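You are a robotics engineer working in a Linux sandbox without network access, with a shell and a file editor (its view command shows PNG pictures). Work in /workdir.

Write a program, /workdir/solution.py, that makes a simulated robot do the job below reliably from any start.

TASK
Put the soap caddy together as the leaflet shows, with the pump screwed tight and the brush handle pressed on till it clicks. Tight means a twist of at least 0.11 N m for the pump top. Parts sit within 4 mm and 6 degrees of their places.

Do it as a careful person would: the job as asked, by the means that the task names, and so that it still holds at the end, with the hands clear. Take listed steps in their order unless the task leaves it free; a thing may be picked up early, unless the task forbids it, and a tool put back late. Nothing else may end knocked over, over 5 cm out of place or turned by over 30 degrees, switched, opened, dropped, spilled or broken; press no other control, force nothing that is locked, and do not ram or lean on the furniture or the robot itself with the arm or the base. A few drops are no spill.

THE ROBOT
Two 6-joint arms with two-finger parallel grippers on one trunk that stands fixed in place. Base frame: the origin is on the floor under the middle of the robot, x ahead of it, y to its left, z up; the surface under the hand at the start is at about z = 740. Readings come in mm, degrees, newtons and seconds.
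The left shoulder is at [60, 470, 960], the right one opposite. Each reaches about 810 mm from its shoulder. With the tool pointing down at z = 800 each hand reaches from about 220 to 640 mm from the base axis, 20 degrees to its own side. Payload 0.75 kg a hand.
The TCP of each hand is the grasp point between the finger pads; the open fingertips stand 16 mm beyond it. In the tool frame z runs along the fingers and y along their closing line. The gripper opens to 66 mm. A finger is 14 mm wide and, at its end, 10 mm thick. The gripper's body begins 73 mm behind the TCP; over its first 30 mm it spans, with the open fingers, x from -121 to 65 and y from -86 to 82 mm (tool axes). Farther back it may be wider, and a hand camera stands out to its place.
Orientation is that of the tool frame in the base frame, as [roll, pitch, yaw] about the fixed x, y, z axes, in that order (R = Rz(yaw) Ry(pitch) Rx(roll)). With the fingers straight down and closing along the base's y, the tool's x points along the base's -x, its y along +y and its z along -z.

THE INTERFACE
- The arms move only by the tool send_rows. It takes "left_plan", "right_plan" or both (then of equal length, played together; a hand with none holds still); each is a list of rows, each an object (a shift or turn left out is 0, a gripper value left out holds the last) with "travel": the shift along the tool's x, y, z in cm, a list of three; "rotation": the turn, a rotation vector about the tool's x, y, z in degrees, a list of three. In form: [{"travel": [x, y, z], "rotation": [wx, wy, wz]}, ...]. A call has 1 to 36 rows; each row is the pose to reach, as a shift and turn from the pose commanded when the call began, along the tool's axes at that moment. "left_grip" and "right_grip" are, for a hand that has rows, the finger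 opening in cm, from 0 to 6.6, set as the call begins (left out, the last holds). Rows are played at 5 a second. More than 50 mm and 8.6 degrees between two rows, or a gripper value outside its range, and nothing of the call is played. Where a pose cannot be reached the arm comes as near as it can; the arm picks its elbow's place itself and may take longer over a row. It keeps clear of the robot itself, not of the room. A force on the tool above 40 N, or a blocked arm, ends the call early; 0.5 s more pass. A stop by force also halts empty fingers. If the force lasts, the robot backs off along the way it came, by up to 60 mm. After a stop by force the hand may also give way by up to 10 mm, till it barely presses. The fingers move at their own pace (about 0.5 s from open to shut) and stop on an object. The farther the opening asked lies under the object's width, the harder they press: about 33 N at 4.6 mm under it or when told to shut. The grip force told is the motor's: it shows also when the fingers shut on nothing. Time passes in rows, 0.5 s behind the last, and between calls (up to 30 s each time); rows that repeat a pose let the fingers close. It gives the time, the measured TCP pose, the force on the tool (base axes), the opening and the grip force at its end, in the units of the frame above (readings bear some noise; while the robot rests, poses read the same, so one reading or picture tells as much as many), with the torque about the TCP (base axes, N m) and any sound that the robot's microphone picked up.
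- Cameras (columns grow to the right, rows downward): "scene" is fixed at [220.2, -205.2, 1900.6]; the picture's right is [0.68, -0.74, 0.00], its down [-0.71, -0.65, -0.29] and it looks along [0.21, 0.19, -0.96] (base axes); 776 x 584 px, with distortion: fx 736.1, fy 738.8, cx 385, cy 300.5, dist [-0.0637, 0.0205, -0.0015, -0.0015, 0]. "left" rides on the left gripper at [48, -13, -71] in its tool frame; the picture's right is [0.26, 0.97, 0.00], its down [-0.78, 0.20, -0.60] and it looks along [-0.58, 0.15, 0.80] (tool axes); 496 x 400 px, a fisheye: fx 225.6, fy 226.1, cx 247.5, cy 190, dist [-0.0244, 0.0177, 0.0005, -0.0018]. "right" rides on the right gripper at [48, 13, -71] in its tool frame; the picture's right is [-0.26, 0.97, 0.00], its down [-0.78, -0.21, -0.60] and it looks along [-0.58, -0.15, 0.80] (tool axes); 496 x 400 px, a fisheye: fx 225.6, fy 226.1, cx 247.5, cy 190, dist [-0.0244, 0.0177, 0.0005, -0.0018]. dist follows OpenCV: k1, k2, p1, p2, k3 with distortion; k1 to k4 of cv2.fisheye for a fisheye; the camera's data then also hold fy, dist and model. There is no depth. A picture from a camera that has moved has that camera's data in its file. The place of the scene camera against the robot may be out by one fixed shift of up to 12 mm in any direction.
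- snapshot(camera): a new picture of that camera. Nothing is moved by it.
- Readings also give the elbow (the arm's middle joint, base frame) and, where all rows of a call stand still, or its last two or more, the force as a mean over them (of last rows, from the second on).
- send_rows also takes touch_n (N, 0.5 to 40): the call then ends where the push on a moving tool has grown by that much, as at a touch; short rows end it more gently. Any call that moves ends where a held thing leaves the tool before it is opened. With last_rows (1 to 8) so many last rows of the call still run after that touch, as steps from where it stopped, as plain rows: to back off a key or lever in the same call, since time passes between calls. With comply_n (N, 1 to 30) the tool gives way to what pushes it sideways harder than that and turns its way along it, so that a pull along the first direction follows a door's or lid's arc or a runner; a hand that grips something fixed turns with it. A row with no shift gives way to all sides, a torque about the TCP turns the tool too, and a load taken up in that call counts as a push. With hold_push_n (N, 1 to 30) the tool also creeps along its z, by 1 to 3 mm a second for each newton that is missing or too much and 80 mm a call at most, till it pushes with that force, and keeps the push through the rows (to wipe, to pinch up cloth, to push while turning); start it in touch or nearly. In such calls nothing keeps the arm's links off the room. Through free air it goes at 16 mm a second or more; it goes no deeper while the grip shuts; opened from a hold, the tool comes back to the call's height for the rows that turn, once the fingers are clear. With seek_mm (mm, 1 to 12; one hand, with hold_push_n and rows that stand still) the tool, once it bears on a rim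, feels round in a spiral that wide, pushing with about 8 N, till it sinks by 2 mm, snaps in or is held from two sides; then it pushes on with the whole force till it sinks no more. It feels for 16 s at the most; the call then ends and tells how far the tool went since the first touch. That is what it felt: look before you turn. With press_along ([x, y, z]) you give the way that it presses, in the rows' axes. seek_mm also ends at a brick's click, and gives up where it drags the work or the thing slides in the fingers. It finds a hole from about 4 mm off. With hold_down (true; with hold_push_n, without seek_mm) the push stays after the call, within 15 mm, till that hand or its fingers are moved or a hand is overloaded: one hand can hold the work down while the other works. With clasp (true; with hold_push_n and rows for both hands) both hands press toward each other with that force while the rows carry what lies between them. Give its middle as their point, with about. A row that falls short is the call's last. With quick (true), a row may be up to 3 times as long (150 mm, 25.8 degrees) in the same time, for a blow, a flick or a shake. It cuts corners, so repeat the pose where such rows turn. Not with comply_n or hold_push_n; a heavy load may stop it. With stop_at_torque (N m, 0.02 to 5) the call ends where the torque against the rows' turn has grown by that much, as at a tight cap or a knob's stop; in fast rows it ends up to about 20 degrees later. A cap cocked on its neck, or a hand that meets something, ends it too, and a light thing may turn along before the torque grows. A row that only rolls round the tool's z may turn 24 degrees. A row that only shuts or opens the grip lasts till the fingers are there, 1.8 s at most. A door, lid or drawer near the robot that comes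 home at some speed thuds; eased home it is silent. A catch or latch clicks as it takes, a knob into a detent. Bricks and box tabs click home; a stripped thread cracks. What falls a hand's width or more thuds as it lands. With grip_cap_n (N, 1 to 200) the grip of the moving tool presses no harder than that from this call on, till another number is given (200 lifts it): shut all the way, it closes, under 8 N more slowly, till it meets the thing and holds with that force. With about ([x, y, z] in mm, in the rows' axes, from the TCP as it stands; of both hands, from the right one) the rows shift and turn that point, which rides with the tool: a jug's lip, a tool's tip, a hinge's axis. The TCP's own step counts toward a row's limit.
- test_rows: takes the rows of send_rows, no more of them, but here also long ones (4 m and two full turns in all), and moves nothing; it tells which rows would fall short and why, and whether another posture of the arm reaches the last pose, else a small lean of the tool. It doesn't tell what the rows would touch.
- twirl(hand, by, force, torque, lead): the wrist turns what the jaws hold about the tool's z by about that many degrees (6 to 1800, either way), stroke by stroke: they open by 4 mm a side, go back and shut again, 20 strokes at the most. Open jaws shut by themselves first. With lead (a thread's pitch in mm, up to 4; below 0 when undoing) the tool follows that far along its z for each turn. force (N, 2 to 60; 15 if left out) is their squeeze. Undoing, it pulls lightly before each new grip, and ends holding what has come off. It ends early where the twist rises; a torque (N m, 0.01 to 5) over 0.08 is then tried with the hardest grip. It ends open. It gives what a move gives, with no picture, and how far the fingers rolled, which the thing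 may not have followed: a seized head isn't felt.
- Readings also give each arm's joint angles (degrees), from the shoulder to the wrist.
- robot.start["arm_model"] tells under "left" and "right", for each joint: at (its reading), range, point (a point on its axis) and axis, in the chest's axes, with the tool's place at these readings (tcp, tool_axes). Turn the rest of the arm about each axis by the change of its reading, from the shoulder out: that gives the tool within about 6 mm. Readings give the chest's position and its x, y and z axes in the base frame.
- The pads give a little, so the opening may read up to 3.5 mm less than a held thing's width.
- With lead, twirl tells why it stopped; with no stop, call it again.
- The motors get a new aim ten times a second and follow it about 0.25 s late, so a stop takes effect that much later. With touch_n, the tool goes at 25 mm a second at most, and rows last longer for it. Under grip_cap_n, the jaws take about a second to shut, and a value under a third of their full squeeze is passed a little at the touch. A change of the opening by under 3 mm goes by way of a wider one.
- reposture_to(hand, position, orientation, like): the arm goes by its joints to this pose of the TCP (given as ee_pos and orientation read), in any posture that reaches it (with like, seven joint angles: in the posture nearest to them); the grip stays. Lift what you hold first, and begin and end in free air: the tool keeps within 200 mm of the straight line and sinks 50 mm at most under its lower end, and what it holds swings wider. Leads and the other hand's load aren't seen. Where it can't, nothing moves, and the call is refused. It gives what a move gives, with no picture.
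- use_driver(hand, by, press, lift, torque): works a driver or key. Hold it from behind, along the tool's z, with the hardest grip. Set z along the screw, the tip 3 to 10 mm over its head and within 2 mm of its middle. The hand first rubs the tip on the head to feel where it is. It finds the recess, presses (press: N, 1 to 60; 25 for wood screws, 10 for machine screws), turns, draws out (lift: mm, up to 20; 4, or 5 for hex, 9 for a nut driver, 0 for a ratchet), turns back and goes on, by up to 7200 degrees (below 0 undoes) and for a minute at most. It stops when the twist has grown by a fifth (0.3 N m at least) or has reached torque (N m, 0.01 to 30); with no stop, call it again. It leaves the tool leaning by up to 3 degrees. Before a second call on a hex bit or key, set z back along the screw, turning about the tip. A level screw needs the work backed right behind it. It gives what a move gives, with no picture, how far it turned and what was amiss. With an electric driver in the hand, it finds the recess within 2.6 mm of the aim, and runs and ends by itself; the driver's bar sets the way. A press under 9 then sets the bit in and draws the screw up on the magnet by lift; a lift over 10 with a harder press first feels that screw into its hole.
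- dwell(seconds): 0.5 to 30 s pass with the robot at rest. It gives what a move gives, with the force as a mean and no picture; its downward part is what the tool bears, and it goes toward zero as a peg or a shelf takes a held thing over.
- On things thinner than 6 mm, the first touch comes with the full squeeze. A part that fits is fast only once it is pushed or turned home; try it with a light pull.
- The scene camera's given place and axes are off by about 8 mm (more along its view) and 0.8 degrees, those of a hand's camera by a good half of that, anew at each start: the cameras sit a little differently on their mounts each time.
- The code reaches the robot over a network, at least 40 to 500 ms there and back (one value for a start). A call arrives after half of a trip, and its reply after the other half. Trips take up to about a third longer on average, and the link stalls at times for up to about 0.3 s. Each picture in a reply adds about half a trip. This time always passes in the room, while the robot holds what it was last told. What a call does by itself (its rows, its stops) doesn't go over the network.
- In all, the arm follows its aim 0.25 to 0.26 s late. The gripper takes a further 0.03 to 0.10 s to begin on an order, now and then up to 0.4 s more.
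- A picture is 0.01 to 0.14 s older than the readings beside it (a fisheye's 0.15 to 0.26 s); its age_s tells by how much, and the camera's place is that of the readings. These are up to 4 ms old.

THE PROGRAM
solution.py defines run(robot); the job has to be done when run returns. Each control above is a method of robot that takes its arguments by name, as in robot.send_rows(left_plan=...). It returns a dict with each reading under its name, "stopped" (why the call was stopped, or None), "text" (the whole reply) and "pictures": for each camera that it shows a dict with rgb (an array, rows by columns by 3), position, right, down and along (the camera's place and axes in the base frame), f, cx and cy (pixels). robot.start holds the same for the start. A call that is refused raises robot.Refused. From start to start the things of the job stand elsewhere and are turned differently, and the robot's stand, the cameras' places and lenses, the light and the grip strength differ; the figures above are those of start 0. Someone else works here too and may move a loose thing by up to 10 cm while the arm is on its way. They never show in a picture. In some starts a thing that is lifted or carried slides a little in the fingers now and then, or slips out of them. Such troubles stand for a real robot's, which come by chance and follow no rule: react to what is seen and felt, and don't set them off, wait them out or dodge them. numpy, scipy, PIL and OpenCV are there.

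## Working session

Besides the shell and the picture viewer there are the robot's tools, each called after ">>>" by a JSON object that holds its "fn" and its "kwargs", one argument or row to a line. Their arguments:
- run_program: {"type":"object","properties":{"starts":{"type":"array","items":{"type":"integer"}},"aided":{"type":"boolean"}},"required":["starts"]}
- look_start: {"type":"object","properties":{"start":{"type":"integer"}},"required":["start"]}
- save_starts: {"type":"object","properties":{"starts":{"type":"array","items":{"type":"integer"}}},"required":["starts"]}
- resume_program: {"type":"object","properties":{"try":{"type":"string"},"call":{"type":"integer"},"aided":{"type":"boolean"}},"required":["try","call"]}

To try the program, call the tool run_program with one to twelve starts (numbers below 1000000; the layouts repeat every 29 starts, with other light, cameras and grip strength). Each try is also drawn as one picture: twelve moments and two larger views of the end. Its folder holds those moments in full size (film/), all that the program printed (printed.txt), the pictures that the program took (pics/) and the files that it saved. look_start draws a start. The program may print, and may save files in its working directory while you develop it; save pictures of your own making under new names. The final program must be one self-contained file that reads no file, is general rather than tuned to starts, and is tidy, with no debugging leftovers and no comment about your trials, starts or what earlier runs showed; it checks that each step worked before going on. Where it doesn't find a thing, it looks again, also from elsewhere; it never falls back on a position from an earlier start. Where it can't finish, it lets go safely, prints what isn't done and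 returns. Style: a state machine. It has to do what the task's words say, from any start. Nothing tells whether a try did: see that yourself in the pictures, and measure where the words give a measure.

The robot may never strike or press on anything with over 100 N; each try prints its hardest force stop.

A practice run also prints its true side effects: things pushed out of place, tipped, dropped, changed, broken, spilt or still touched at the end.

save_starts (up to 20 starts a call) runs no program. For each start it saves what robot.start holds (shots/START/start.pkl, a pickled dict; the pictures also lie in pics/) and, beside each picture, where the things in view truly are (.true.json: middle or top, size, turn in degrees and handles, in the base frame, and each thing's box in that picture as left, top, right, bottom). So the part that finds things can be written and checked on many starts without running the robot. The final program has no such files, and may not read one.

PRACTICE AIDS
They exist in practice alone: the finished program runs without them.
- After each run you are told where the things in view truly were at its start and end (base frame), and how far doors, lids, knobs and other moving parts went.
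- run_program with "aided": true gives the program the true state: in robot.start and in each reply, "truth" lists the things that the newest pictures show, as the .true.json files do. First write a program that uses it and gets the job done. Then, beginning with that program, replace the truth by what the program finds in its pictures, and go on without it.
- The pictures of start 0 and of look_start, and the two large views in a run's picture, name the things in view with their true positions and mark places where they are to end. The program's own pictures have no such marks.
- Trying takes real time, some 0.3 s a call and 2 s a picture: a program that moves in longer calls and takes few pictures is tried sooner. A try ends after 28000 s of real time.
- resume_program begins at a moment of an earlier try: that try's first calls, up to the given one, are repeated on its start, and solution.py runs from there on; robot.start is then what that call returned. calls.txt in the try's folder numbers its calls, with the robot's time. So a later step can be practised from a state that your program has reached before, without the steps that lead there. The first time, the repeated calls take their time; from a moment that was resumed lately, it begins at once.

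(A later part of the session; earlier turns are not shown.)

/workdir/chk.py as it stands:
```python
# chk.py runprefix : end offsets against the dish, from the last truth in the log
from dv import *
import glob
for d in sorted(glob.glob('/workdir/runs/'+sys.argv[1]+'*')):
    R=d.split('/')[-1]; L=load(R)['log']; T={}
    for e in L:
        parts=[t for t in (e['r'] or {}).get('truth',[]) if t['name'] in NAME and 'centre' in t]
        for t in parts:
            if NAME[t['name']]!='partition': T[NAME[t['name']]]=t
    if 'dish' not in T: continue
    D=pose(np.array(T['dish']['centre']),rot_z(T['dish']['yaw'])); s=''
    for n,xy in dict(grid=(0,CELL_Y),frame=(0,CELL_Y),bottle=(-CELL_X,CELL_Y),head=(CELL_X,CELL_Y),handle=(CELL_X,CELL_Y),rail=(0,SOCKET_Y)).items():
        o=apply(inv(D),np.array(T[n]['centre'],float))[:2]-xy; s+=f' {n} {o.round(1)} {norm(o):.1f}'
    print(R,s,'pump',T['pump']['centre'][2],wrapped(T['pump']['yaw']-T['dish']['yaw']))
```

>>> {"fn": "run_program", "kwargs": {
  "starts": [181,183,184,185,186,187,188,189,190,191],
  "aided": true
}}

```text
start 181: the program ran to its end; ended at 1095 s after 469 calls; force stops 0; side effects: none; picture: runs/042_start181/film.png
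truly, at the start (base frame, mm): drip dish middle [392.0, 69.0, 758.0], turned -91.0 degrees; bamboo grid middle [506.0, 60.0, 744.0], turned -88.0 degrees; caddy frame middle [607.0, 241.0, 770.0], turned -82.0 degrees; bamboo partition middle [623.0, -56.0, 785.0], turned -89.0 degrees; bamboo partition middle [624.0, -101.0, 785.0], turned -89.0 degrees; soap bottle middle [323.0, -117.0, 795.0], turned -88.0 degrees; brush head middle [420.0, -116.0, 761.0], turned 30.0 degrees; cloth rail middle [370.0, 328.0, 747.0], turned -92.0 degrees; pump top middle [430.0, -213.0, 756.0], turned -119.0 degrees; brush handle middle [579.0, 39.0, 767.0], turned -21.0 degrees; teal mailer left inner wall middle [363.0, -356.0, 741.0], turned to 0.0 degrees (shut 90.0, open 0.0); teal mailer left wall top middle [363.0, -390.0, 741.0], turned to 0.0 degrees (shut 90.0, open 0.0); parts stand middle [624.0, -106.0, 781.0], turned -89.0 degrees; teal mailer left outer wall middle [363.0, -425.0, 741.0], turned to -0.0 degrees (shut 90.0, open 0.0); teal mailer left back ear middle [452.0, -434.0, 741.0], turned to 0.0 degrees (shut 90.0, open 0.0); teal mailer left front ear middle [274.0, -434.0, 741.0], turned to -0.0 degrees (shut 90.0, open 0.0)
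truly, at the end (base frame, mm): drip dish middle [392.0, 69.0, 758.0], turned -91.0 degrees; bamboo grid middle [378.0, 69.0, 754.0], turned 89.0 degrees; caddy frame middle [377.0, 69.0, 788.0], turned -91.0 degrees; bamboo partition middle [377.0, 28.0, 795.0], turned -91.0 degrees; bamboo partition middle [378.0, 110.0, 795.0], turned -91.0 degrees; soap bottle middle [378.0, 141.0, 813.0], turned 67.0 degrees; brush head middle [376.0, -1.0, 779.0], turned 75.0 degrees; cloth rail middle [431.0, 69.0, 822.0], turned -91.0 degrees; pump top middle [368.0, 141.0, 847.0], turned -91.0 degrees; brush handle middle [376.0, -1.0, 818.0], turned -51.0 degrees; check valve middle [350.0, 467.0, 754.0], turned -90.0 degrees; teal mailer left front ear middle [274.0, -434.0, 741.0], turned to -0.0 degrees (shut 90.0, open 0.0); teal mailer left outer wall middle [363.0, -425.0, 741.0], turned to -0.0 degrees (shut 90.0, open 0.0); teal mailer front wall middle [273.0, -550.0, 741.0], turned to 0.0 degrees (shut 90.0, open 0.0); teal mailer left wall top middle [363.0, -390.0, 741.0], turned to 0.0 degrees (shut 90.0, open 0.0); compression nut middle [360.0, 585.0, 751.0], turned -90.0 degrees
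truly, parts that move: teal mailer left inner wall turns from 90 (shut) to 0 (open) degrees: 0 at the start, 0 to 0 on the way, 0 at the end; teal mailer left wall top turns from 90 (shut) to 0 (open) degrees: 0 at the start, 0 to 0 on the way, 0 at the end; teal mailer left outer wall turns from 90 (shut) to 0 (open) degrees: -0 at the start, -0 to -0 on the way, -0 at the end; teal mailer left back ear turns from 90 (shut) to 0 (open) degrees: 0 at the start, 0 to 0 on the way, 0 at the end; teal mailer left front ear turns from 90 (shut) to 0 (open) degrees: -0 at the start, -0 to -0 on the way, -0 at the end; teal mailer front wall turns from 90 (shut) to 0 (open) degrees: 0 at the start, 0 to 0 on the way, 0 at the end; teal mailer left lid wing turns from 90 (shut) to 0 (open) degrees: 0 at the start, 0 to 0 on the way, 0 at the end
The soap caddy is together.
calls 469 real 2153 {'send_rows': 1254, 'snapshot': 238} 21:36:37 MB 344 cpu 323

start 183: the program ran to its end; ended at 1320 s after 530 calls; force stops 0; side effects: none; picture: runs/042_start183/film.png
truly, at the start (base frame, mm): drip dish middle [311.0, 68.0, 758.0], turned -88.0 degrees; bamboo grid middle [437.0, 82.0, 744.0], turned -84.0 degrees; caddy frame middle [529.0, 303.0, 770.0], turned -84.0 degrees; bamboo partition middle [565.0, -52.0, 785.0], turned -83.0 degrees; bamboo partition middle [571.0, -97.0, 785.0], turned -83.0 degrees; soap bottle middle [477.0, -131.0, 795.0], turned -91.0 degrees; brush head middle [440.0, -208.0, 761.0], turned -175.0 degrees; cloth rail middle [343.0, 307.0, 747.0], turned -88.0 degrees; pump top middle [386.0, -126.0, 756.0], turned 60.0 degrees; brush handle middle [566.0, 132.0, 767.0], turned 128.0 degrees; teal mailer left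 inner wall middle [313.0, -356.0, 741.0], turned to 0.0 degrees (shut 90.0, open 0.0); teal mailer left wall top middle [313.0, -390.0, 741.0], turned to 0.0 degrees (shut 90.0, open 0.0); parts stand middle [572.0, -102.0, 781.0], turned -83.0 degrees; teal mailer left outer wall middle [313.0, -425.0, 741.0], turned to -0.0 degrees (shut 90.0, open 0.0); teal mailer left back ear middle [402.0, -434.0, 741.0], turned to 0.0 degrees (shut 90.0, open 0.0); teal mailer left front ear middle [224.0, -434.0, 741.0], turned to -0.0 degrees (shut 90.0, open 0.0)
truly, at the end (base frame, mm): drip dish middle [311.0, 68.0, 758.0], turned -88.0 degrees; bamboo grid middle [297.0, 68.0, 754.0], turned -89.0 degrees; caddy frame middle [298.0, 68.0, 788.0], turned -88.0 degrees; bamboo partition middle [296.0, 108.0, 795.0], turned -88.0 degrees; bamboo partition middle [299.0, 27.0, 795.0], turned -88.0 degrees; soap bottle middle [296.0, 136.0, 813.0], turned 148.0 degrees; brush head middle [298.0, -3.0, 779.0], turned -113.0 degrees; cloth rail middle [348.0, 69.0, 822.0], turned 92.0 degrees; pump top middle [286.0, 136.0, 847.0], turned -90.0 degrees; brush handle middle [298.0, -3.0, 818.0], turned 163.0 degrees; check valve middle [300.0, 467.0, 754.0], turned -90.0 degrees; check valve middle [300.0, 515.0, 754.0], turned -90.0 degrees; teal mailer left outer wall middle [313.0, -425.0, 741.0], turned to -0.0 degrees (shut 90.0, open 0.0); hose nozzle middle [405.0, 490.0, 762.0], turned -90.0 degrees; compression nut middle [310.0, 585.0, 751.0], turned -90.0 degrees; teal mailer middle [313.0, -550.0, 741.0], turned -90.0 degrees
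truly, parts that move: teal mailer left inner wall turns from 90 (shut) to 0 (open) degrees: 0 at the start, 0 to 0 on the way, 0 at the end; teal mailer left wall top turns from 90 (shut) to 0 (open) degrees: 0 at the start, 0 to 0 on the way, 0 at the end; teal mailer left outer wall turns from 90 (shut) to 0 (open) degrees: -0 at the start, -0 to -0 on the way, -0 at the end; teal mailer left back ear turns from 90 (shut) to 0 (open) degrees: 0 at the start, 0 to 0 on the way, 0 at the end; teal mailer left front ear turns from 90 (shut) to 0 (open) degrees: -0 at the start, -0 to -0 on the way, -0 at the end; teal mailer front wall turns from 90 (shut) to 0 (open) degrees: 0 at the start, 0 to 0 on the way, 0 at the end; teal mailer left lid wing turns from 90 (shut) to 0 (open) degrees: 0 at the start, 0 to 0 on the way, 0 at the end
The pump has moved.
In carry: the left arm stopped: stopped in row 7 (left hand): the held thing left the tool; the commanded pose is now the measured one
In watch: the left arm has no clear way
In watch: the left arm has no clear way
In watch: the left arm has no clear way
In watch: the left arm has no clear way
In watch: the left arm has no clear way
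In insert: the rail catches
The soap caddy is together.
calls 530 real 2619 {'send_rows': 1403, 'snapshot': 304, 'dwell': 100} 21:45:20 MB 355 cpu 447

start 184: the program ran to its end; ended at 1221 s after 514 calls; force stops 0; side effects: none; picture: runs/042_start184/film.png
truly, at the start (base frame, mm): drip dish middle [357.0, -39.0, 758.0], turned -89.0 degrees; bamboo grid middle [566.0, -36.0, 744.0], turned 168.0 degrees; caddy frame middle [568.0, 202.0, 770.0], turned -56.0 degrees; bamboo partition middle [618.0, -195.0, 785.0], turned -85.0 degrees; bamboo partition middle [622.0, -240.0, 785.0], turned -85.0 degrees; soap bottle middle [405.0, -237.0, 795.0], turned -86.0 degrees; brush head middle [507.0, -251.0, 761.0], turned 94.0 degrees; cloth rail middle [378.0, 182.0, 747.0], turned -95.0 degrees; pump top middle [546.0, 38.0, 752.0], turned -52.0 degrees; brush handle middle [491.0, -130.0, 767.0], turned -125.0 degrees; parts stand middle [623.0, -245.0, 781.0], turned -85.0 degrees; teal mailer left inner wall middle [363.0, -456.0, 741.0], turned to 0.0 degrees (shut 90.0, open 0.0); teal mailer left wall top middle [363.0, -490.0, 741.0], turned to 0.0 degrees (shut 90.0, open 0.0); teal mailer left outer wall middle [363.0, -525.0, 741.0], turned to -0.0 degrees (shut 90.0, open 0.0); check valve middle [350.0, 367.0, 754.0], turned -90.0 degrees; teal mailer left back ear middle [452.0, -534.0, 741.0], turned to 0.0 degrees (shut 90.0, open 0.0)
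truly, at the end (base frame, mm): drip dish middle [357.0, -39.0, 758.0], turned -89.0 degrees; bamboo grid middle [343.0, -39.0, 754.0], turned 91.0 degrees; caddy frame middle [343.0, -39.0, 788.0], turned -89.0 degrees; bamboo partition middle [343.0, -80.0, 795.0], turned -89.0 degrees; bamboo partition middle [342.0, 3.0, 795.0], turned -89.0 degrees; soap bottle middle [342.0, 31.0, 813.0], turned -64.0 degrees; brush head middle [346.0, -110.0, 779.0], turned 151.0 degrees; cloth rail middle [396.0, -38.0, 822.0], turned -89.0 degrees; pump top middle [331.0, 31.0, 847.0], turned -90.0 degrees; brush handle middle [346.0, -110.0, 818.0], turned -94.0 degrees; check valve middle [350.0, 415.0, 754.0], turned -90.0 degrees; teal mailer left front ear middle [274.0, -534.0, 741.0], turned to -0.0 degrees (shut 90.0, open 0.0); teal mailer left inner wall middle [363.0, -456.0, 741.0], turned to 0.0 degrees (shut 90.0, open 0.0); teal mailer left wall top middle [363.0, -490.0, 741.0], turned to 0.0 degrees (shut 90.0, open 0.0); check valve middle [350.0, 367.0, 754.0], turned -90.0 degrees; teal mailer left outer wall middle [363.0, -525.0, 741.0], turned to -0.0 degrees (shut 90.0, open 0.0)
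truly, parts that move: teal mailer left inner wall turns from 90 (shut) to 0 (open) degrees: 0 at the start, 0 to 0 on the way, 0 at the end; teal mailer left wall top turns from 90 (shut) to 0 (open) degrees: 0 at the start, 0 to 0 on the way, 0 at the end; teal mailer left outer wall turns from 90 (shut) to 0 (open) degrees: -0 at the start, -0 to -0 on the way, -0 at the end; teal mailer left back ear turns from 90 (shut) to 0 (open) degrees: 0 at the start, 0 to 0 on the way, 0 at the end; teal mailer left front ear turns from 90 (shut) to 0 (open) degrees: -0 at the start, -0 to -0 on the way, -0 at the end; teal mailer front wall turns from 90 (shut) to 0 (open) degrees: 0 at the start, 0 to 0 on the way, 0 at the end; teal mailer left lid wing turns from 90 (shut) to 0 (open) degrees: 0 at the start, 0 to 0 on the way, 0 at the end
In insert: the grid catches
The head has moved.
The soap caddy is together.
calls 514 real 2347 {'send_rows': 1374, 'snapshot': 278, 'dwell': 3} 21:39:47 MB 347 cpu 356

start 185: the program ran to its end; ended at 1104 s after 441 calls; force stops 0; side effects: none; picture: runs/042_start185/film.png
truly, at the start (base frame, mm): drip dish middle [362.0, 56.0, 758.0], turned -94.0 degrees; bamboo grid middle [519.0, 64.0, 744.0], turned 59.0 degrees; caddy frame middle [577.0, 292.0, 770.0], turned -93.0 degrees; bamboo partition middle [606.0, -126.0, 785.0], turned -101.0 degrees; bamboo partition middle [598.0, -170.0, 785.0], turned -101.0 degrees; soap bottle middle [492.0, -102.0, 795.0], turned -36.0 degrees; brush head middle [440.0, -232.0, 761.0], turned 113.0 degrees; cloth rail middle [382.0, 298.0, 747.0], turned -100.0 degrees; pump top middle [615.0, 22.0, 756.0], turned -136.0 degrees; brush handle middle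 [360.0, -147.0, 767.0], turned -153.0 degrees; teal mailer left inner wall middle [363.0, -406.0, 741.0], turned to 0.0 degrees (shut 90.0, open 0.0); check valve middle [350.0, 417.0, 754.0], turned -90.0 degrees; parts stand middle [597.0, -175.0, 781.0], turned -101.0 degrees; teal mailer left wall top middle [363.0, -440.0, 741.0], turned to 0.0 degrees (shut 90.0, open 0.0); check valve middle [350.0, 465.0, 754.0], turned -90.0 degrees; hose nozzle middle [455.0, 440.0, 762.0], turned -90.0 degrees
truly, at the end (base frame, mm): drip dish middle [363.0, 57.0, 758.0], turned -94.0 degrees; bamboo grid middle [348.0, 58.0, 754.0], turned 86.0 degrees; caddy frame middle [349.0, 58.0, 788.0], turned -94.0 degrees; bamboo partition middle [351.0, 99.0, 795.0], turned -94.0 degrees; bamboo partition middle [346.0, 17.0, 795.0], turned -94.0 degrees; soap bottle middle [355.0, 127.0, 813.0], turned -47.0 degrees; brush head middle [344.0, -13.0, 779.0], turned 169.0 degrees; cloth rail middle [398.0, 54.0, 822.0], turned -94.0 degrees; pump top middle [344.0, 128.0, 847.0], turned -94.0 degrees; brush handle middle [344.0, -13.0, 818.0], turned -127.0 degrees; check valve middle [350.0, 417.0, 754.0], turned -90.0 degrees; teal mailer left front ear middle [274.0, -484.0, 741.0], turned to -0.0 degrees (shut 90.0, open 0.0); teal mailer left outer wall middle [363.0, -475.0, 741.0], turned to -0.0 degrees (shut 90.0, open 0.0); teal mailer left wall top middle [363.0, -440.0, 741.0], turned to 0.0 degrees (shut 90.0, open 0.0); teal mailer left inner wall middle [363.0, -406.0, 741.0], turned to 0.0 degrees (shut 90.0, open 0.0); teal mailer front wall middle [273.0, -600.0, 741.0], turned to 0.0 degrees (shut 90.0, open 0.0)
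truly, parts that move: teal mailer left inner wall turns from 90 (shut) to 0 (open) degrees: 0 at the start, 0 to 0 on the way, 0 at the end; teal mailer left wall top turns from 90 (shut) to 0 (open) degrees: 0 at the start, 0 to 0 on the way, 0 at the end; teal mailer left front ear turns from 90 (shut) to 0 (open) degrees: -0 at the start, -0 to -0 on the way, -0 at the end; teal mailer left outer wall turns from 90 (shut) to 0 (open) degrees: -0 at the start, -0 to -0 on the way, -0 at the end; teal mailer front wall turns from 90 (shut) to 0 (open) degrees: 0 at the start, 0 to 0 on the way, 0 at the end
The soap caddy is together.
calls 441 real 2144 {'send_rows': 1209, 'snapshot': 275} 21:37:25 MB 346 cpu 311

start 186: the program ran to its end; ended at 1512 s after 582 calls; force stops 0; side effects: none; picture: runs/042_start186/film.png
truly, at the start (base frame, mm): drip dish middle [418.0, 59.0, 758.0], turned -91.0 degrees; bamboo grid middle [600.0, -13.0, 744.0], turned -158.0 degrees; caddy frame middle [624.0, 253.0, 770.0], turned -51.0 degrees; bamboo partition middle [653.0, -153.0, 785.0], turned -109.0 degrees; bamboo partition middle [638.0, -196.0, 785.0], turned -109.0 degrees; soap bottle middle [353.0, -122.0, 795.0], turned 15.0 degrees; brush head middle [383.0, -256.0, 761.0], turned -140.0 degrees; cloth rail middle [443.0, 277.0, 747.0], turned -91.0 degrees; pump top middle [467.0, -277.0, 756.0], turned -131.0 degrees; brush handle middle [492.0, -170.0, 767.0], turned -104.0 degrees; teal mailer left inner wall middle [413.0, -406.0, 741.0], turned to 0.0 degrees (shut 90.0, open 0.0); teal mailer left wall top middle [413.0, -440.0, 741.0], turned to 0.0 degrees (shut 90.0, open 0.0); teal mailer left outer wall middle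 [413.0, -475.0, 741.0], turned to -0.0 degrees (shut 90.0, open 0.0); parts stand middle [636.0, -200.0, 781.0], turned -109.0 degrees; teal mailer left front ear middle [324.0, -484.0, 741.0], turned to -0.0 degrees (shut 90.0, open 0.0); teal mailer left back ear middle [502.0, -484.0, 741.0], turned to 0.0 degrees (shut 90.0, open 0.0)
truly, at the end (base frame, mm): drip dish middle [418.0, 59.0, 758.0], turned -91.0 degrees; bamboo grid middle [404.0, 59.0, 754.0], turned -92.0 degrees; caddy frame middle [404.0, 60.0, 788.0], turned -92.0 degrees; bamboo partition middle [403.0, 19.0, 795.0], turned -92.0 degrees; bamboo partition middle [406.0, 100.0, 795.0], turned -91.0 degrees; soap bottle middle [405.0, 128.0, 813.0], turned -18.0 degrees; brush head middle [402.0, -13.0, 779.0], turned -111.0 degrees; cloth rail middle [455.0, 58.0, 822.0], turned -91.0 degrees; pump top middle [395.0, 128.0, 847.0], turned -91.0 degrees; brush handle middle [402.0, -13.0, 818.0], turned 114.0 degrees; teal mailer left front ear middle [324.0, -484.0, 741.0], turned to -0.0 degrees (shut 90.0, open 0.0); check valve middle [400.0, 465.0, 754.0], turned -90.0 degrees; check valve middle [400.0, 417.0, 754.0], turned -90.0 degrees; compression nut middle [410.0, 535.0, 751.0], turned -90.0 degrees; teal mailer left outer wall middle [413.0, -475.0, 741.0], turned to -0.0 degrees (shut 90.0, open 0.0); teal mailer left wall top middle [413.0, -440.0, 741.0], turned to 0.0 degrees (shut 90.0, open 0.0)
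truly, parts that move: teal mailer left inner wall turns from 90 (shut) to 0 (open) degrees: 0 at the start, 0 to 0 on the way, 0 at the end; teal mailer left wall top turns from 90 (shut) to 0 (open) degrees: 0 at the start, 0 to 0 on the way, 0 at the end; teal mailer left outer wall turns from 90 (shut) to 0 (open) degrees: -0 at the start, -0 to -0 on the way, -0 at the end; teal mailer left front ear turns from 90 (shut) to 0 (open) degrees: -0 at the start, -0 to -0 on the way, -0 at the end; teal mailer left back ear turns from 90 (shut) to 0 (open) degrees: 0 at the start, 0 to 0 on the way, 0 at the end; teal mailer front wall turns from 90 (shut) to 0 (open) degrees: 0 at the start, 0 to 0 on the way, 0 at the end; teal mailer left lid wing turns from 90 (shut) to 0 (open) degrees: 0 at the start, 0 to 0 on the way, 0 at the end
In carry: the left arm stopped: stopped in row 8 (left hand): the held thing left the tool; the commanded pose is now the measured one
In carry: the left arm stopped: stopped in row 16 (left hand): the held thing left the tool; the commanded pose is now the measured one
In insert: the handle has slid in the fingers
The soap caddy is together.
calls 582 real 2719 {'send_rows': 1650, 'snapshot': 352, 'dwell': 9} 21:47:42 MB 356 cpu 402

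start 187: the program ran to its end; ended at 1120 s after 500 calls; force stops 0; side effects: none; picture: runs/042_start187/film.png
truly, at the start (base frame, mm): drip dish middle [360.0, -88.0, 758.0], turned 76.0 degrees; bamboo grid middle [513.0, -71.0, 744.0], turned -102.0 degrees; caddy frame middle [579.0, 206.0, 770.0], turned -55.0 degrees; bamboo partition middle [595.0, -236.0, 785.0], turned -84.0 degrees; bamboo partition middle [599.0, -281.0, 785.0], turned -84.0 degrees; soap bottle middle [477.0, -257.0, 795.0], turned -167.0 degrees; brush head middle [429.0, -364.0, 761.0], turned 148.0 degrees; cloth rail middle [391.0, 185.0, 747.0], turned -86.0 degrees; pump top middle [596.0, -146.0, 756.0], turned 136.0 degrees; brush handle middle [300.0, -373.0, 767.0], turned -13.0 degrees; check valve middle [350.0, 317.0, 754.0], turned -90.0 degrees; parts stand middle [600.0, -286.0, 781.0], turned -84.0 degrees; hose nozzle middle [455.0, 340.0, 762.0], turned -90.0 degrees; check valve middle [350.0, 365.0, 754.0], turned -90.0 degrees; teal mailer left inner wall middle [363.0, -506.0, 741.0], turned to 0.0 degrees (shut 90.0, open 0.0); teal mailer left wall top middle [363.0, -540.0, 741.0], turned to 0.0 degrees (shut 90.0, open 0.0)
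truly, at the end (base frame, mm): drip dish middle [360.0, -88.0, 758.0], turned 76.0 degrees; bamboo grid middle [374.0, -91.0, 754.0], turned 75.0 degrees; caddy frame middle [374.0, -90.0, 788.0], turned -104.0 degrees; bamboo partition middle [384.0, -50.0, 795.0], turned -104.0 degrees; bamboo partition middle [364.0, -130.0, 795.0], turned -104.0 degrees; soap bottle middle [357.0, -159.0, 813.0], turned -97.0 degrees; brush head middle [390.0, -23.0, 779.0], turned -156.0 degrees; cloth rail middle [325.0, -79.0, 822.0], turned 76.0 degrees; pump top middle [367.0, -162.0, 847.0], turned 75.0 degrees; brush handle middle [390.0, -23.0, 818.0], turned 18.0 degrees; compression nut middle [360.0, 435.0, 751.0], turned -90.0 degrees; check valve middle [350.0, 365.0, 754.0], turned -90.0 degrees; hose nozzle middle [455.0, 410.0, 762.0], turned -90.0 degrees; check valve middle [350.0, 317.0, 754.0], turned -90.0 degrees; teal mailer front wall middle [273.0, -700.0, 741.0], turned to 0.0 degrees (shut 90.0, open 0.0); hose nozzle middle [455.0, 340.0, 762.0], turned -90.0 degrees
truly, parts that move: teal mailer left inner wall turns from 90 (shut) to 0 (open) degrees: 0 at the start, 0 to 0 on the way, 0 at the end; teal mailer left wall top turns from 90 (shut) to 0 (open) degrees: 0 at the start, 0 to 0 on the way, 0 at the end; teal mailer front wall turns from 90 (shut) to 0 (open) degrees: 0 at the start, 0 to 0 on the way, 0 at the end; teal mailer right front ear turns from 90 (shut) to 0 (open) degrees: -0 at the start, -0 to -0 on the way, -0 at the end; teal mailer left front ear turns from 90 (shut) to 0 (open) degrees: -0 at the start, -0 to -0 on the way, -0 at the end; teal mailer left back ear turns from 90 (shut) to 0 (open) degrees: 0 at the start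, 0 to 0 on the way, 0 at the end; teal mailer left outer wall turns from 90 (shut) to 0 (open) degrees: -0 at the start, -0 to -0 on the way, -0 at the end; teal mailer left lid wing turns from 90 (shut) to 0 (open) degrees: 0 at the start, 0 to 0 on the way, 0 at the end
In insert: the partition 2 catches
The soap caddy is together.
calls 500 real 2199 {'send_rows': 1289, 'snapshot': 260, 'dwell': 3} 21:38:15 MB 348 cpu 309

start 188: the program ran to its end; ended at 1105 s after 487 calls; force stops 0; side effects: none; picture: runs/042_start188/film.png
truly, at the start (base frame, mm): drip dish middle [374.0, -97.0, 758.0], turned -90.0 degrees; bamboo grid middle [566.0, -77.0, 744.0], turned 13.0 degrees; caddy frame middle [603.0, 179.0, 770.0], turned 102.0 degrees; bamboo partition middle [615.0, -186.0, 785.0], turned -85.0 degrees; bamboo partition middle [618.0, -231.0, 785.0], turned -85.0 degrees; soap bottle middle [386.0, -292.0, 795.0], turned 80.0 degrees; brush head middle [475.0, -214.0, 761.0], turned 15.0 degrees; cloth rail middle [450.0, 176.0, 747.0], turned -101.0 degrees; pump top middle [609.0, -359.0, 756.0], turned 119.0 degrees; brush handle middle [309.0, -255.0, 767.0], turned -162.0 degrees; check valve middle [350.0, 317.0, 754.0], turned -90.0 degrees; teal mailer left inner wall middle [363.0, -506.0, 741.0], turned to 0.0 degrees (shut 90.0, open 0.0); parts stand middle [619.0, -236.0, 781.0], turned -85.0 degrees; hose nozzle middle [455.0, 340.0, 762.0], turned -90.0 degrees; check valve middle [350.0, 365.0, 754.0], turned -90.0 degrees; teal mailer left wall top middle [363.0, -540.0, 741.0], turned to 0.0 degrees (shut 90.0, open 0.0)
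truly, at the end (base frame, mm): drip dish middle [374.0, -97.0, 758.0], turned -90.0 degrees; bamboo grid middle [359.0, -97.0, 754.0], turned -90.0 degrees; caddy frame middle [359.0, -98.0, 788.0], turned 90.0 degrees; bamboo partition middle [359.0, -139.0, 795.0], turned 90.0 degrees; bamboo partition middle [358.0, -57.0, 795.0], turned -90.0 degrees; soap bottle middle [359.0, -27.0, 813.0], turned -60.0 degrees; brush head middle [361.0, -167.0, 779.0], turned 75.0 degrees; cloth rail middle [410.0, -97.0, 822.0], turned 90.0 degrees; pump top middle [349.0, -27.0, 847.0], turned -88.0 degrees; brush handle middle [361.0, -167.0, 818.0], turned -131.0 degrees; compression nut middle [360.0, 435.0, 751.0], turned -90.0 degrees; teal mailer left inner wall middle [363.0, -506.0, 741.0], turned to 0.0 degrees (shut 90.0, open 0.0); teal mailer left wall top middle [363.0, -540.0, 741.0], turned to 0.0 degrees (shut 90.0, open 0.0); check valve middle [350.0, 365.0, 754.0], turned -90.0 degrees; teal mailer left front ear middle [274.0, -584.0, 741.0], turned to -0.0 degrees (shut 90.0, open 0.0); teal mailer left outer wall middle [363.0, -575.0, 741.0], turned to -0.0 degrees (shut 90.0, open 0.0)
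truly, parts that move: teal mailer left inner wall turns from 90 (shut) to 0 (open) degrees: 0 at the start, 0 to 0 on the way, 0 at the end; teal mailer left wall top turns from 90 (shut) to 0 (open) degrees: 0 at the start, 0 to 0 on the way, 0 at the end; teal mailer left front ear turns from 90 (shut) to 0 (open) degrees: -0 at the start, -0 to -0 on the way, -0 at the end; teal mailer left outer wall turns from 90 (shut) to 0 (open) degrees: -0 at the start, -0 to -0 on the way, -0 at the end; teal mailer left back ear turns from 90 (shut) to 0 (open) degrees: 0 at the start, 0 to 0 on the way, 0 at the end; teal mailer left lid wing turns from 90 (shut) to 0 (open) degrees: 0 at the start, 0 to 0 on the way, 0 at the end; teal mailer front wall turns from 90 (shut) to 0 (open) degrees: 0 at the start, 0 to 0 on the way, 0 at the end
The grid has moved.
In insert: the frame catches
The soap caddy is together.
calls 487 real 2186 {'send_rows': 1263, 'snapshot': 263, 'dwell': 2} 21:37:12 MB 349 cpu 341

start 189: the program ran to its end; ended at 1431 s after 583 calls; force stops 0; side effects: none; picture: runs/042_start189/film.png
truly, at the start (base frame, mm): drip dish middle [319.0, -4.0, 758.0], turned -83.0 degrees; bamboo grid middle [441.0, 7.0, 744.0], turned -92.0 degrees; caddy frame middle [528.0, 283.0, 770.0], turned -102.0 degrees; bamboo partition middle [550.0, -203.0, 785.0], turned -91.0 degrees; bamboo partition middle [549.0, -248.0, 785.0], turned -91.0 degrees; soap bottle middle [342.0, -205.0, 795.0], turned 127.0 degrees; brush head middle [433.0, -252.0, 761.0], turned -18.0 degrees; cloth rail middle [364.0, 229.0, 747.0], turned -104.0 degrees; pump top middle [627.0, -329.0, 757.0], turned 92.0 degrees; brush handle middle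 [550.0, -94.0, 767.0], turned -62.0 degrees; parts stand middle [549.0, -253.0, 781.0], turned -91.0 degrees; check valve middle [300.0, 367.0, 754.0], turned -90.0 degrees; teal mailer left inner wall middle [313.0, -456.0, 741.0], turned to 0.0 degrees (shut 90.0, open 0.0); hose nozzle middle [405.0, 390.0, 762.0], turned -90.0 degrees; teal mailer left wall top middle [313.0, -490.0, 741.0], turned to 0.0 degrees (shut 90.0, open 0.0); check valve middle [300.0, 415.0, 754.0], turned -90.0 degrees
truly, at the end (base frame, mm): drip dish middle [319.0, -4.0, 758.0], turned -83.0 degrees; bamboo grid middle [305.0, -7.0, 754.0], turned -83.0 degrees; caddy frame middle [306.0, -5.0, 788.0], turned -83.0 degrees; bamboo partition middle [311.0, -46.0, 795.0], turned -83.0 degrees; bamboo partition middle [300.0, 35.0, 795.0], turned -83.0 degrees; soap bottle middle [297.0, 63.0, 813.0], turned 8.0 degrees; brush head middle [315.0, -76.0, 779.0], turned 45.0 degrees; cloth rail middle [354.0, 0.0, 822.0], turned 97.0 degrees; pump top middle [287.0, 61.0, 847.0], turned -80.0 degrees; brush handle middle [315.0, -76.0, 818.0], turned -25.0 degrees; compression nut middle [310.0, 485.0, 751.0], turned -90.0 degrees; check valve middle [300.0, 415.0, 754.0], turned -90.0 degrees; teal mailer left wall top middle [313.0, -490.0, 741.0], turned to 0.0 degrees (shut 90.0, open 0.0); teal mailer left inner wall middle [313.0, -456.0, 741.0], turned to 0.0 degrees (shut 90.0, open 0.0); hose nozzle middle [405.0, 460.0, 762.0], turned -90.0 degrees; teal mailer left outer wall middle [313.0, -525.0, 741.0], turned to -0.0 degrees (shut 90.0, open 0.0)
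truly, parts that move: teal mailer left inner wall turns from 90 (shut) to 0 (open) degrees: 0 at the start, 0 to 0 on the way, 0 at the end; teal mailer left wall top turns from 90 (shut) to 0 (open) degrees: 0 at the start, 0 to 0 on the way, 0 at the end; teal mailer left outer wall turns from 90 (shut) to 0 (open) degrees: -0 at the start, -0 to -0 on the way, -0 at the end; teal mailer left front ear turns from 90 (shut) to 0 (open) degrees: -0 at the start, -0 to -0 on the way, -0 at the end; teal mailer left back ear turns from 90 (shut) to 0 (open) degrees: 0 at the start, 0 to 0 on the way, 0 at the end; teal mailer left lid wing turns from 90 (shut) to 0 (open) degrees: 0 at the start, 0 to 0 on the way, 0 at the end
In insert: the grid catches
In check: the pump isn't where it should be
In insert: the rail catches
The soap caddy is together.
calls 583 real 2713 {'send_rows': 1627, 'snapshot': 336, 'dwell': 18} 21:46:00 MB 354 cpu 409

start 190: the program ran to its end; ended at 1111 s after 448 calls; force stops 0; side effects: none; picture: runs/042_start190/film.png
truly, at the start (base frame, mm): drip dish middle [350.0, 2.0, 758.0], turned -91.0 degrees; bamboo grid middle [533.0, 14.0, 744.0], turned 137.0 degrees; caddy frame middle [512.0, 229.0, 770.0], turned -93.0 degrees; bamboo partition middle [571.0, -153.0, 785.0], turned -87.0 degrees; bamboo partition middle [573.0, -198.0, 785.0], turned -87.0 degrees; soap bottle middle [284.0, -173.0, 795.0], turned -51.0 degrees; brush head middle [395.0, -223.0, 761.0], turned 66.0 degrees; cloth rail middle [345.0, 242.0, 747.0], turned -77.0 degrees; pump top middle [482.0, -81.0, 756.0], turned -100.0 degrees; brush handle middle [337.0, -307.0, 767.0], turned 60.0 degrees; check valve middle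 [300.0, 367.0, 754.0], turned -90.0 degrees; hose nozzle middle [405.0, 390.0, 762.0], turned -90.0 degrees; check valve middle [300.0, 415.0, 754.0], turned -90.0 degrees; parts stand middle [574.0, -203.0, 781.0], turned -87.0 degrees; hose nozzle middle [405.0, 460.0, 762.0], turned -90.0 degrees; teal mailer left inner wall middle [313.0, -456.0, 741.0], turned to 0.0 degrees (shut 90.0, open 0.0)
truly, at the end (base frame, mm): drip dish middle [350.0, 2.0, 758.0], turned -91.0 degrees; bamboo grid middle [336.0, 2.0, 754.0], turned 88.0 degrees; caddy frame middle [337.0, 3.0, 788.0], turned -91.0 degrees; bamboo partition middle [335.0, -38.0, 795.0], turned -91.0 degrees; bamboo partition middle [337.0, 44.0, 795.0], turned -91.0 degrees; soap bottle middle [339.0, 73.0, 813.0], turned -131.0 degrees; brush head middle [335.0, -68.0, 779.0], turned 125.0 degrees; cloth rail middle [387.0, 1.0, 822.0], turned -91.0 degrees; pump top middle [329.0, 73.0, 847.0], turned -90.0 degrees; brush handle middle [335.0, -68.0, 818.0], turned 88.0 degrees; compression nut middle [310.0, 485.0, 751.0], turned -90.0 degrees; check valve middle [300.0, 415.0, 754.0], turned -90.0 degrees; teal mailer left inner wall middle [313.0, -456.0, 741.0], turned to 0.0 degrees (shut 90.0, open 0.0); teal mailer left wall top middle [313.0, -490.0, 741.0], turned to 0.0 degrees (shut 90.0, open 0.0); teal mailer left outer wall middle [313.0, -525.0, 741.0], turned to -0.0 degrees (shut 90.0, open 0.0); hose nozzle middle [405.0, 460.0, 762.0], turned -90.0 degrees
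truly, parts that move: teal mailer left inner wall turns from 90 (shut) to 0 (open) degrees: 0 at the start, 0 to 0 on the way, 0 at the end; teal mailer left wall top turns from 90 (shut) to 0 (open) degrees: 0 at the start, 0 to 0 on the way, 0 at the end; teal mailer left outer wall turns from 90 (shut) to 0 (open) degrees: -0 at the start, -0 to -0 on the way, -0 at the end; teal mailer left front ear turns from 90 (shut) to 0 (open) degrees: -0 at the start, -0 to -0 on the way, -0 at the end; teal mailer left back ear turns from 90 (shut) to 0 (open) degrees: 0 at the start, 0 to 0 on the way, 0 at the end
The soap caddy is together.
calls 448 real 2111 {'send_rows': 1245, 'snapshot': 264} 21:37:40 MB 344 cpu 314

start 191: the program ran to its end; ended at 553 s after 122 calls; force stops 0; side effects: td pump on the floor; picture: runs/042_start191/film.png
truly, at the start (base frame, mm): drip dish middle [368.0, -2.0, 758.0], turned -91.0 degrees; bamboo grid middle [476.0, -18.0, 744.0], turned -87.0 degrees; caddy frame middle [545.0, 246.0, 770.0], turned 100.0 degrees; bamboo partition middle [596.0, 0.0, 785.0], turned -83.0 degrees; bamboo partition middle [602.0, -45.0, 785.0], turned -83.0 degrees; soap bottle middle [300.0, -193.0, 795.0], turned -30.0 degrees; brush head middle [391.0, -226.0, 761.0], turned -103.0 degrees; cloth rail middle [385.0, 296.0, 747.0], turned -97.0 degrees; pump top middle [513.0, 35.0, 756.0], turned 94.0 degrees; brush handle middle [571.0, -160.0, 767.0], turned -85.0 degrees; check valve middle [350.0, 417.0, 754.0], turned -90.0 degrees; hose nozzle middle [455.0, 440.0, 762.0], turned -90.0 degrees; check valve middle [350.0, 465.0, 754.0], turned -90.0 degrees; hose nozzle middle [455.0, 510.0, 762.0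], turned -90.0 degrees; parts stand middle [602.0, -50.0, 781.0], turned -83.0 degrees; compression nut middle [360.0, 535.0, 751.0], turned -90.0 degrees
truly, at the end (base frame, mm): drip dish middle [368.0, -2.0, 758.0], turned -91.0 degrees; bamboo grid middle [475.0, -18.0, 744.0], turned -86.0 degrees; caddy frame middle [545.0, 246.0, 770.0], turned 100.0 degrees; bamboo partition middle [596.0, 0.0, 785.0], turned -83.0 degrees; bamboo partition middle [602.0, -45.0, 785.0], turned -83.0 degrees; soap bottle middle [300.0, -193.0, 795.0], turned -30.0 degrees; brush head middle [391.0, -226.0, 761.0], turned -103.0 degrees; cloth rail middle [385.0, 296.0, 747.0], turned -97.0 degrees; pump top middle [3.0, 329.0, 17.0], turned 87.0 degrees; brush handle middle [571.0, -160.0, 767.0], turned -85.0 degrees; check valve middle [350.0, 465.0, 754.0], turned -90.0 degrees; check valve middle [350.0, 417.0, 754.0], turned -90.0 degrees; teal mailer left front ear middle [274.0, -484.0, 741.0], turned to -0.0 degrees (shut 90.0, open 0.0); compression nut middle [360.0, 535.0, 751.0], turned -90.0 degrees; teal mailer left outer wall middle [363.0, -475.0, 741.0], turned to -0.0 degrees (shut 90.0, open 0.0); teal mailer left wall top middle [363.0, -440.0, 741.0], turned to 0.0 degrees (shut 90.0, open 0.0)
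truly, parts that move: teal mailer left front ear turns from 90 (shut) to 0 (open) degrees: -0 at the start, -0 to -0 on the way, -0 at the end; teal mailer left outer wall turns from 90 (shut) to 0 (open) degrees: -0 at the start, -0 to -0 on the way, -0 at the end; teal mailer left wall top turns from 90 (shut) to 0 (open) degrees: 0 at the start, 0 to 0 on the way, 0 at the end; teal mailer left inner wall turns from 90 (shut) to 0 (open) degrees: 0 at the start, 0 to 0 on the way, 0 at the end; teal mailer front wall turns from 90 (shut) to 0 (open) degrees: 0 at the start, 0 to 0 on the way, 0 at the end; teal mailer left back ear turns from 90 (shut) to 0 (open) degrees: 0 at the start, 0 to 0 on the way, 0 at the end; teal mailer left lid wing turns from 90 (shut) to 0 (open) degrees: 0 at the start, 0 to 0 on the way, 0 at the end
In check: the pump isn't where it should be
Giving up: the pump isn't to be found
Not done: grid, frame, partition 1, partition 2, bottle, pump, head, handle, rail.
calls 122 real 1135 {'send_rows': 470, 'snapshot': 93, 'dwell': 3} 21:20:26 MB 429 cpu 253
```

```bash
cd /workdir && grep -v -E '^    arrive|^   look' runs/042_start191/trace.txt | cut -c1-200 | head -60; export OMP_NUM_THREADS=1 OPENBLAS_NUM_THREADS=1; python chk.py 042
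```

```text
0 survey None t=0 real=0
3 calibrate None t=8 real=244
17 choose None t=80 real=334
18 approach pump t=80 real=353 left cost 3.5 z [0.9 0.  0.5] at [-10.    0.   32.2] w 5 to None False
24 grip pump t=100 real=381
  width 3.6 of 5 [-1.5  0.5  0.   0.  -0.2  0.2]
27 lift pump t=106 real=386
  slid [ 0.5 -0.1 -1.2 -0.1 -0.  -0.1] sunk 14.383099726351087 14.241450700042298
29 carry pump t=108 real=391
30 insert pump t=112 real=396
   adopt pump [0.23] [0. 0. 0. 0. 0. 0.]
   adopt pump [0.23, 0.96, 0.96, 0.88, 0.74] [-17.9  -1.2  10.8  -4.9  39.9  -9.2]
31 choose pump t=112 real=407
31 carry pump t=112 real=418
32 insert pump t=132 real=440
35 press pump t=136 real=448
36 release pump t=137 real=449
40 check pump t=143 real=456
   adopt pump [0.0] [0. 0. 0. 0. 0. 0.]
   adopt pump [0.0] [0. 0. 0. 0. 0. 0.]
In check: the pump isn't where it should be
41 recover pump t=143 real=460
45 choose pump t=150 real=467
45 seek pump t=150 real=467
   adopt pump [0.0, 0.21, 0.21, 0.28, 0.26, 0.33] [181.   89.5 277.6 149.9 -43.6  32.5]
   adopt pump [0.35, 0.17, 0.2, 0.14, 0.21, 0.27] [-148.  -220.2   46.3  -11.7  -82.5  -96.6]
   adopt pump [0.0, 0.0, 0.0, 0.0, 0.0, 0.0] [0. 0. 0. 0. 0. 0.]
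   adopt pump [0.0, 0.0, 0.0, 0.0, 0.0, 0.0] [0. 0. 0. 0. 0. 0.]
   adopt pump [0.0, 0.31, 0.28, 0.31, 0.23, 0.26] [ -48.2  106.5 -217.1   50.    53.8   21.8]
   adopt pump [0.34, 0.34, 0.31, 0.33, 0.31, 0.35] [ -33.8   38.  -207.2   50.    53.8   21.8]
   adopt pump [0.23, 0.25, 0.28, 0.35, 0.23, 0.24] [ -62.6  175.1 -227.    50.    53.8   21.8]
   adopt pump [0.0, 0.0, 0.55, 0.58, 0.41, 0.0] [-101.   397.1 -316.2   50.    53.8   21.8]
   adopt pump [0.0, 0.52, 0.46, 0.0, 0.43, 0.52] [-117.4  465.2 -311.2   50.    53.8   21.8]
   adopt pump [0.0, 0.18, 0.0, 0.0, 0.17, 0.0] [-117.7  203.4  109.6   50.    53.8   21.8]
   adopt pump [0.0, 0.39, 0.39, 0.41, 0.5, 0.46] [ -21.3  -72.  -118.1   50.    53.8   21.8]
   adopt pump [0.0, 0.0, 0.0, 0.0, 0.52, 0.37] [-129.2  472.7 -241.9   50.    53.8   21.8]
   adopt pump [0.0, 0.0, 0.4, 0.49, 0.0, 0.45] [-437.3  548.8 -187.4    3.1  117.4  -33. ]
   adopt pump [0.0, 0.0, 0.0, 0.0, 0.0, 0.0] [ 658.2 -227.4 -237.9 -131.3  -37.8   85.3]
Giving up: the pump isn't to be found
119 finish pump t=533 real=1118
Not done: grid, frame, partition 1, partition 2, bottle, pump, head, handle, rail.
042_start181  grid [ 0.2 -0.1] 0.3 frame [ 0.3 -1.1] 1.1 bottle [-1.1 -1.4] 1.8 head [-0.3 -0.9] 0.9 handle [-0.3 -0.9] 0.9 rail [-0.7  1.8] 1.9 pump 847.0 0.0
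042_start183  grid [-0.5 -0.1] 0.5 frame [-0.5  0.9] 1.0 bottle [2.1 1.3] 2.5 head [-0.1 -1.6] 1.6 handle [-0.1 -1.6] 1.6 rail [ 0.3 -0.2] 0.3 pump 847.0 -2.0
042_start184  grid [-0.2 -0.1] 0.3 frame [-0.2 -0.1] 0.3 bottle [0.3 0.1] 0.4 head [0.2 1.7] 1.7 handle [0.2 1.7] 1.7 rail [-0.3  1.8] 1.8 pump 847.0 -1.0
042_start185  grid [ 0.  -1.1] 1.1 frame [-0.  -0.1] 0.1 bottle [1.3 1. ] 1.7 head [ 0.6 -0.2] 0.6 handle [ 0.6 -0.2] 0.6 rail [ 0.6 -2.1] 2.1 pump 847.0 0.0
042_start186  grid [ 0.2 -0.1] 0.3 frame [-0.8 -0.1] 0.8 bottle [ 1.8 -0.3] 1.9 head [ 1.7 -0.8] 1.9 handle [ 1.7 -0.8] 1.9 rail [ 0.4 -0.2] 0.4 pump 847.0 0.0
042_start187  grid [ 0.5 -0.4] 0.6 frame [ 1.4 -0.2] 1.5 bottle [ 1.  -0.4] 1.0 head [-0.3  0.5] 0.6 handle [-0.3  0.5] 0.6 rail [ 0.3 -1.1] 1.1 pump 847.0 -1.0
042_start188  grid [ 0.  -1.1] 1.1 frame [ 1.  -1.1] 1.5 bottle [ 0.6 -1.1] 1.3 head [-0.6  0.9] 1.1 handle [-0.6  0.9] 1.1 rail [ 0.  -1.2] 1.2 pump 847.0 2.0
042_start189  grid [ 1.3 -0.4] 1.3 frame [-0.6  0.9] 1.1 bottle [1.4 0.2] 1.4 head [0.4 1.2] 1.2 handle [0.4 1.2] 1.2 rail [ 0.3 -2. ] 2.0 pump 847.0 3.0
042_start190  grid [ 0.2 -0.1] 0.3 frame [-0.8  0.9] 1.2 bottle [-0.2  1.7] 1.7 head [-0.3  0.1] 0.4 handle [-0.3  0.1] 0.4 rail [ 0.4 -0.2] 0.4 pump 847.0 1.0
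042_start191  grid [ 14.1 121.2] 122.0 frame [-251.1  186.5] 312.8 bottle [262.8 -50.8] 267.6 head [153.   40.8] 158.3 handle [ 83.8 219.6] 235.1 rail [-298.3  -25.4] 299.3 pump 17.0 178.0
```

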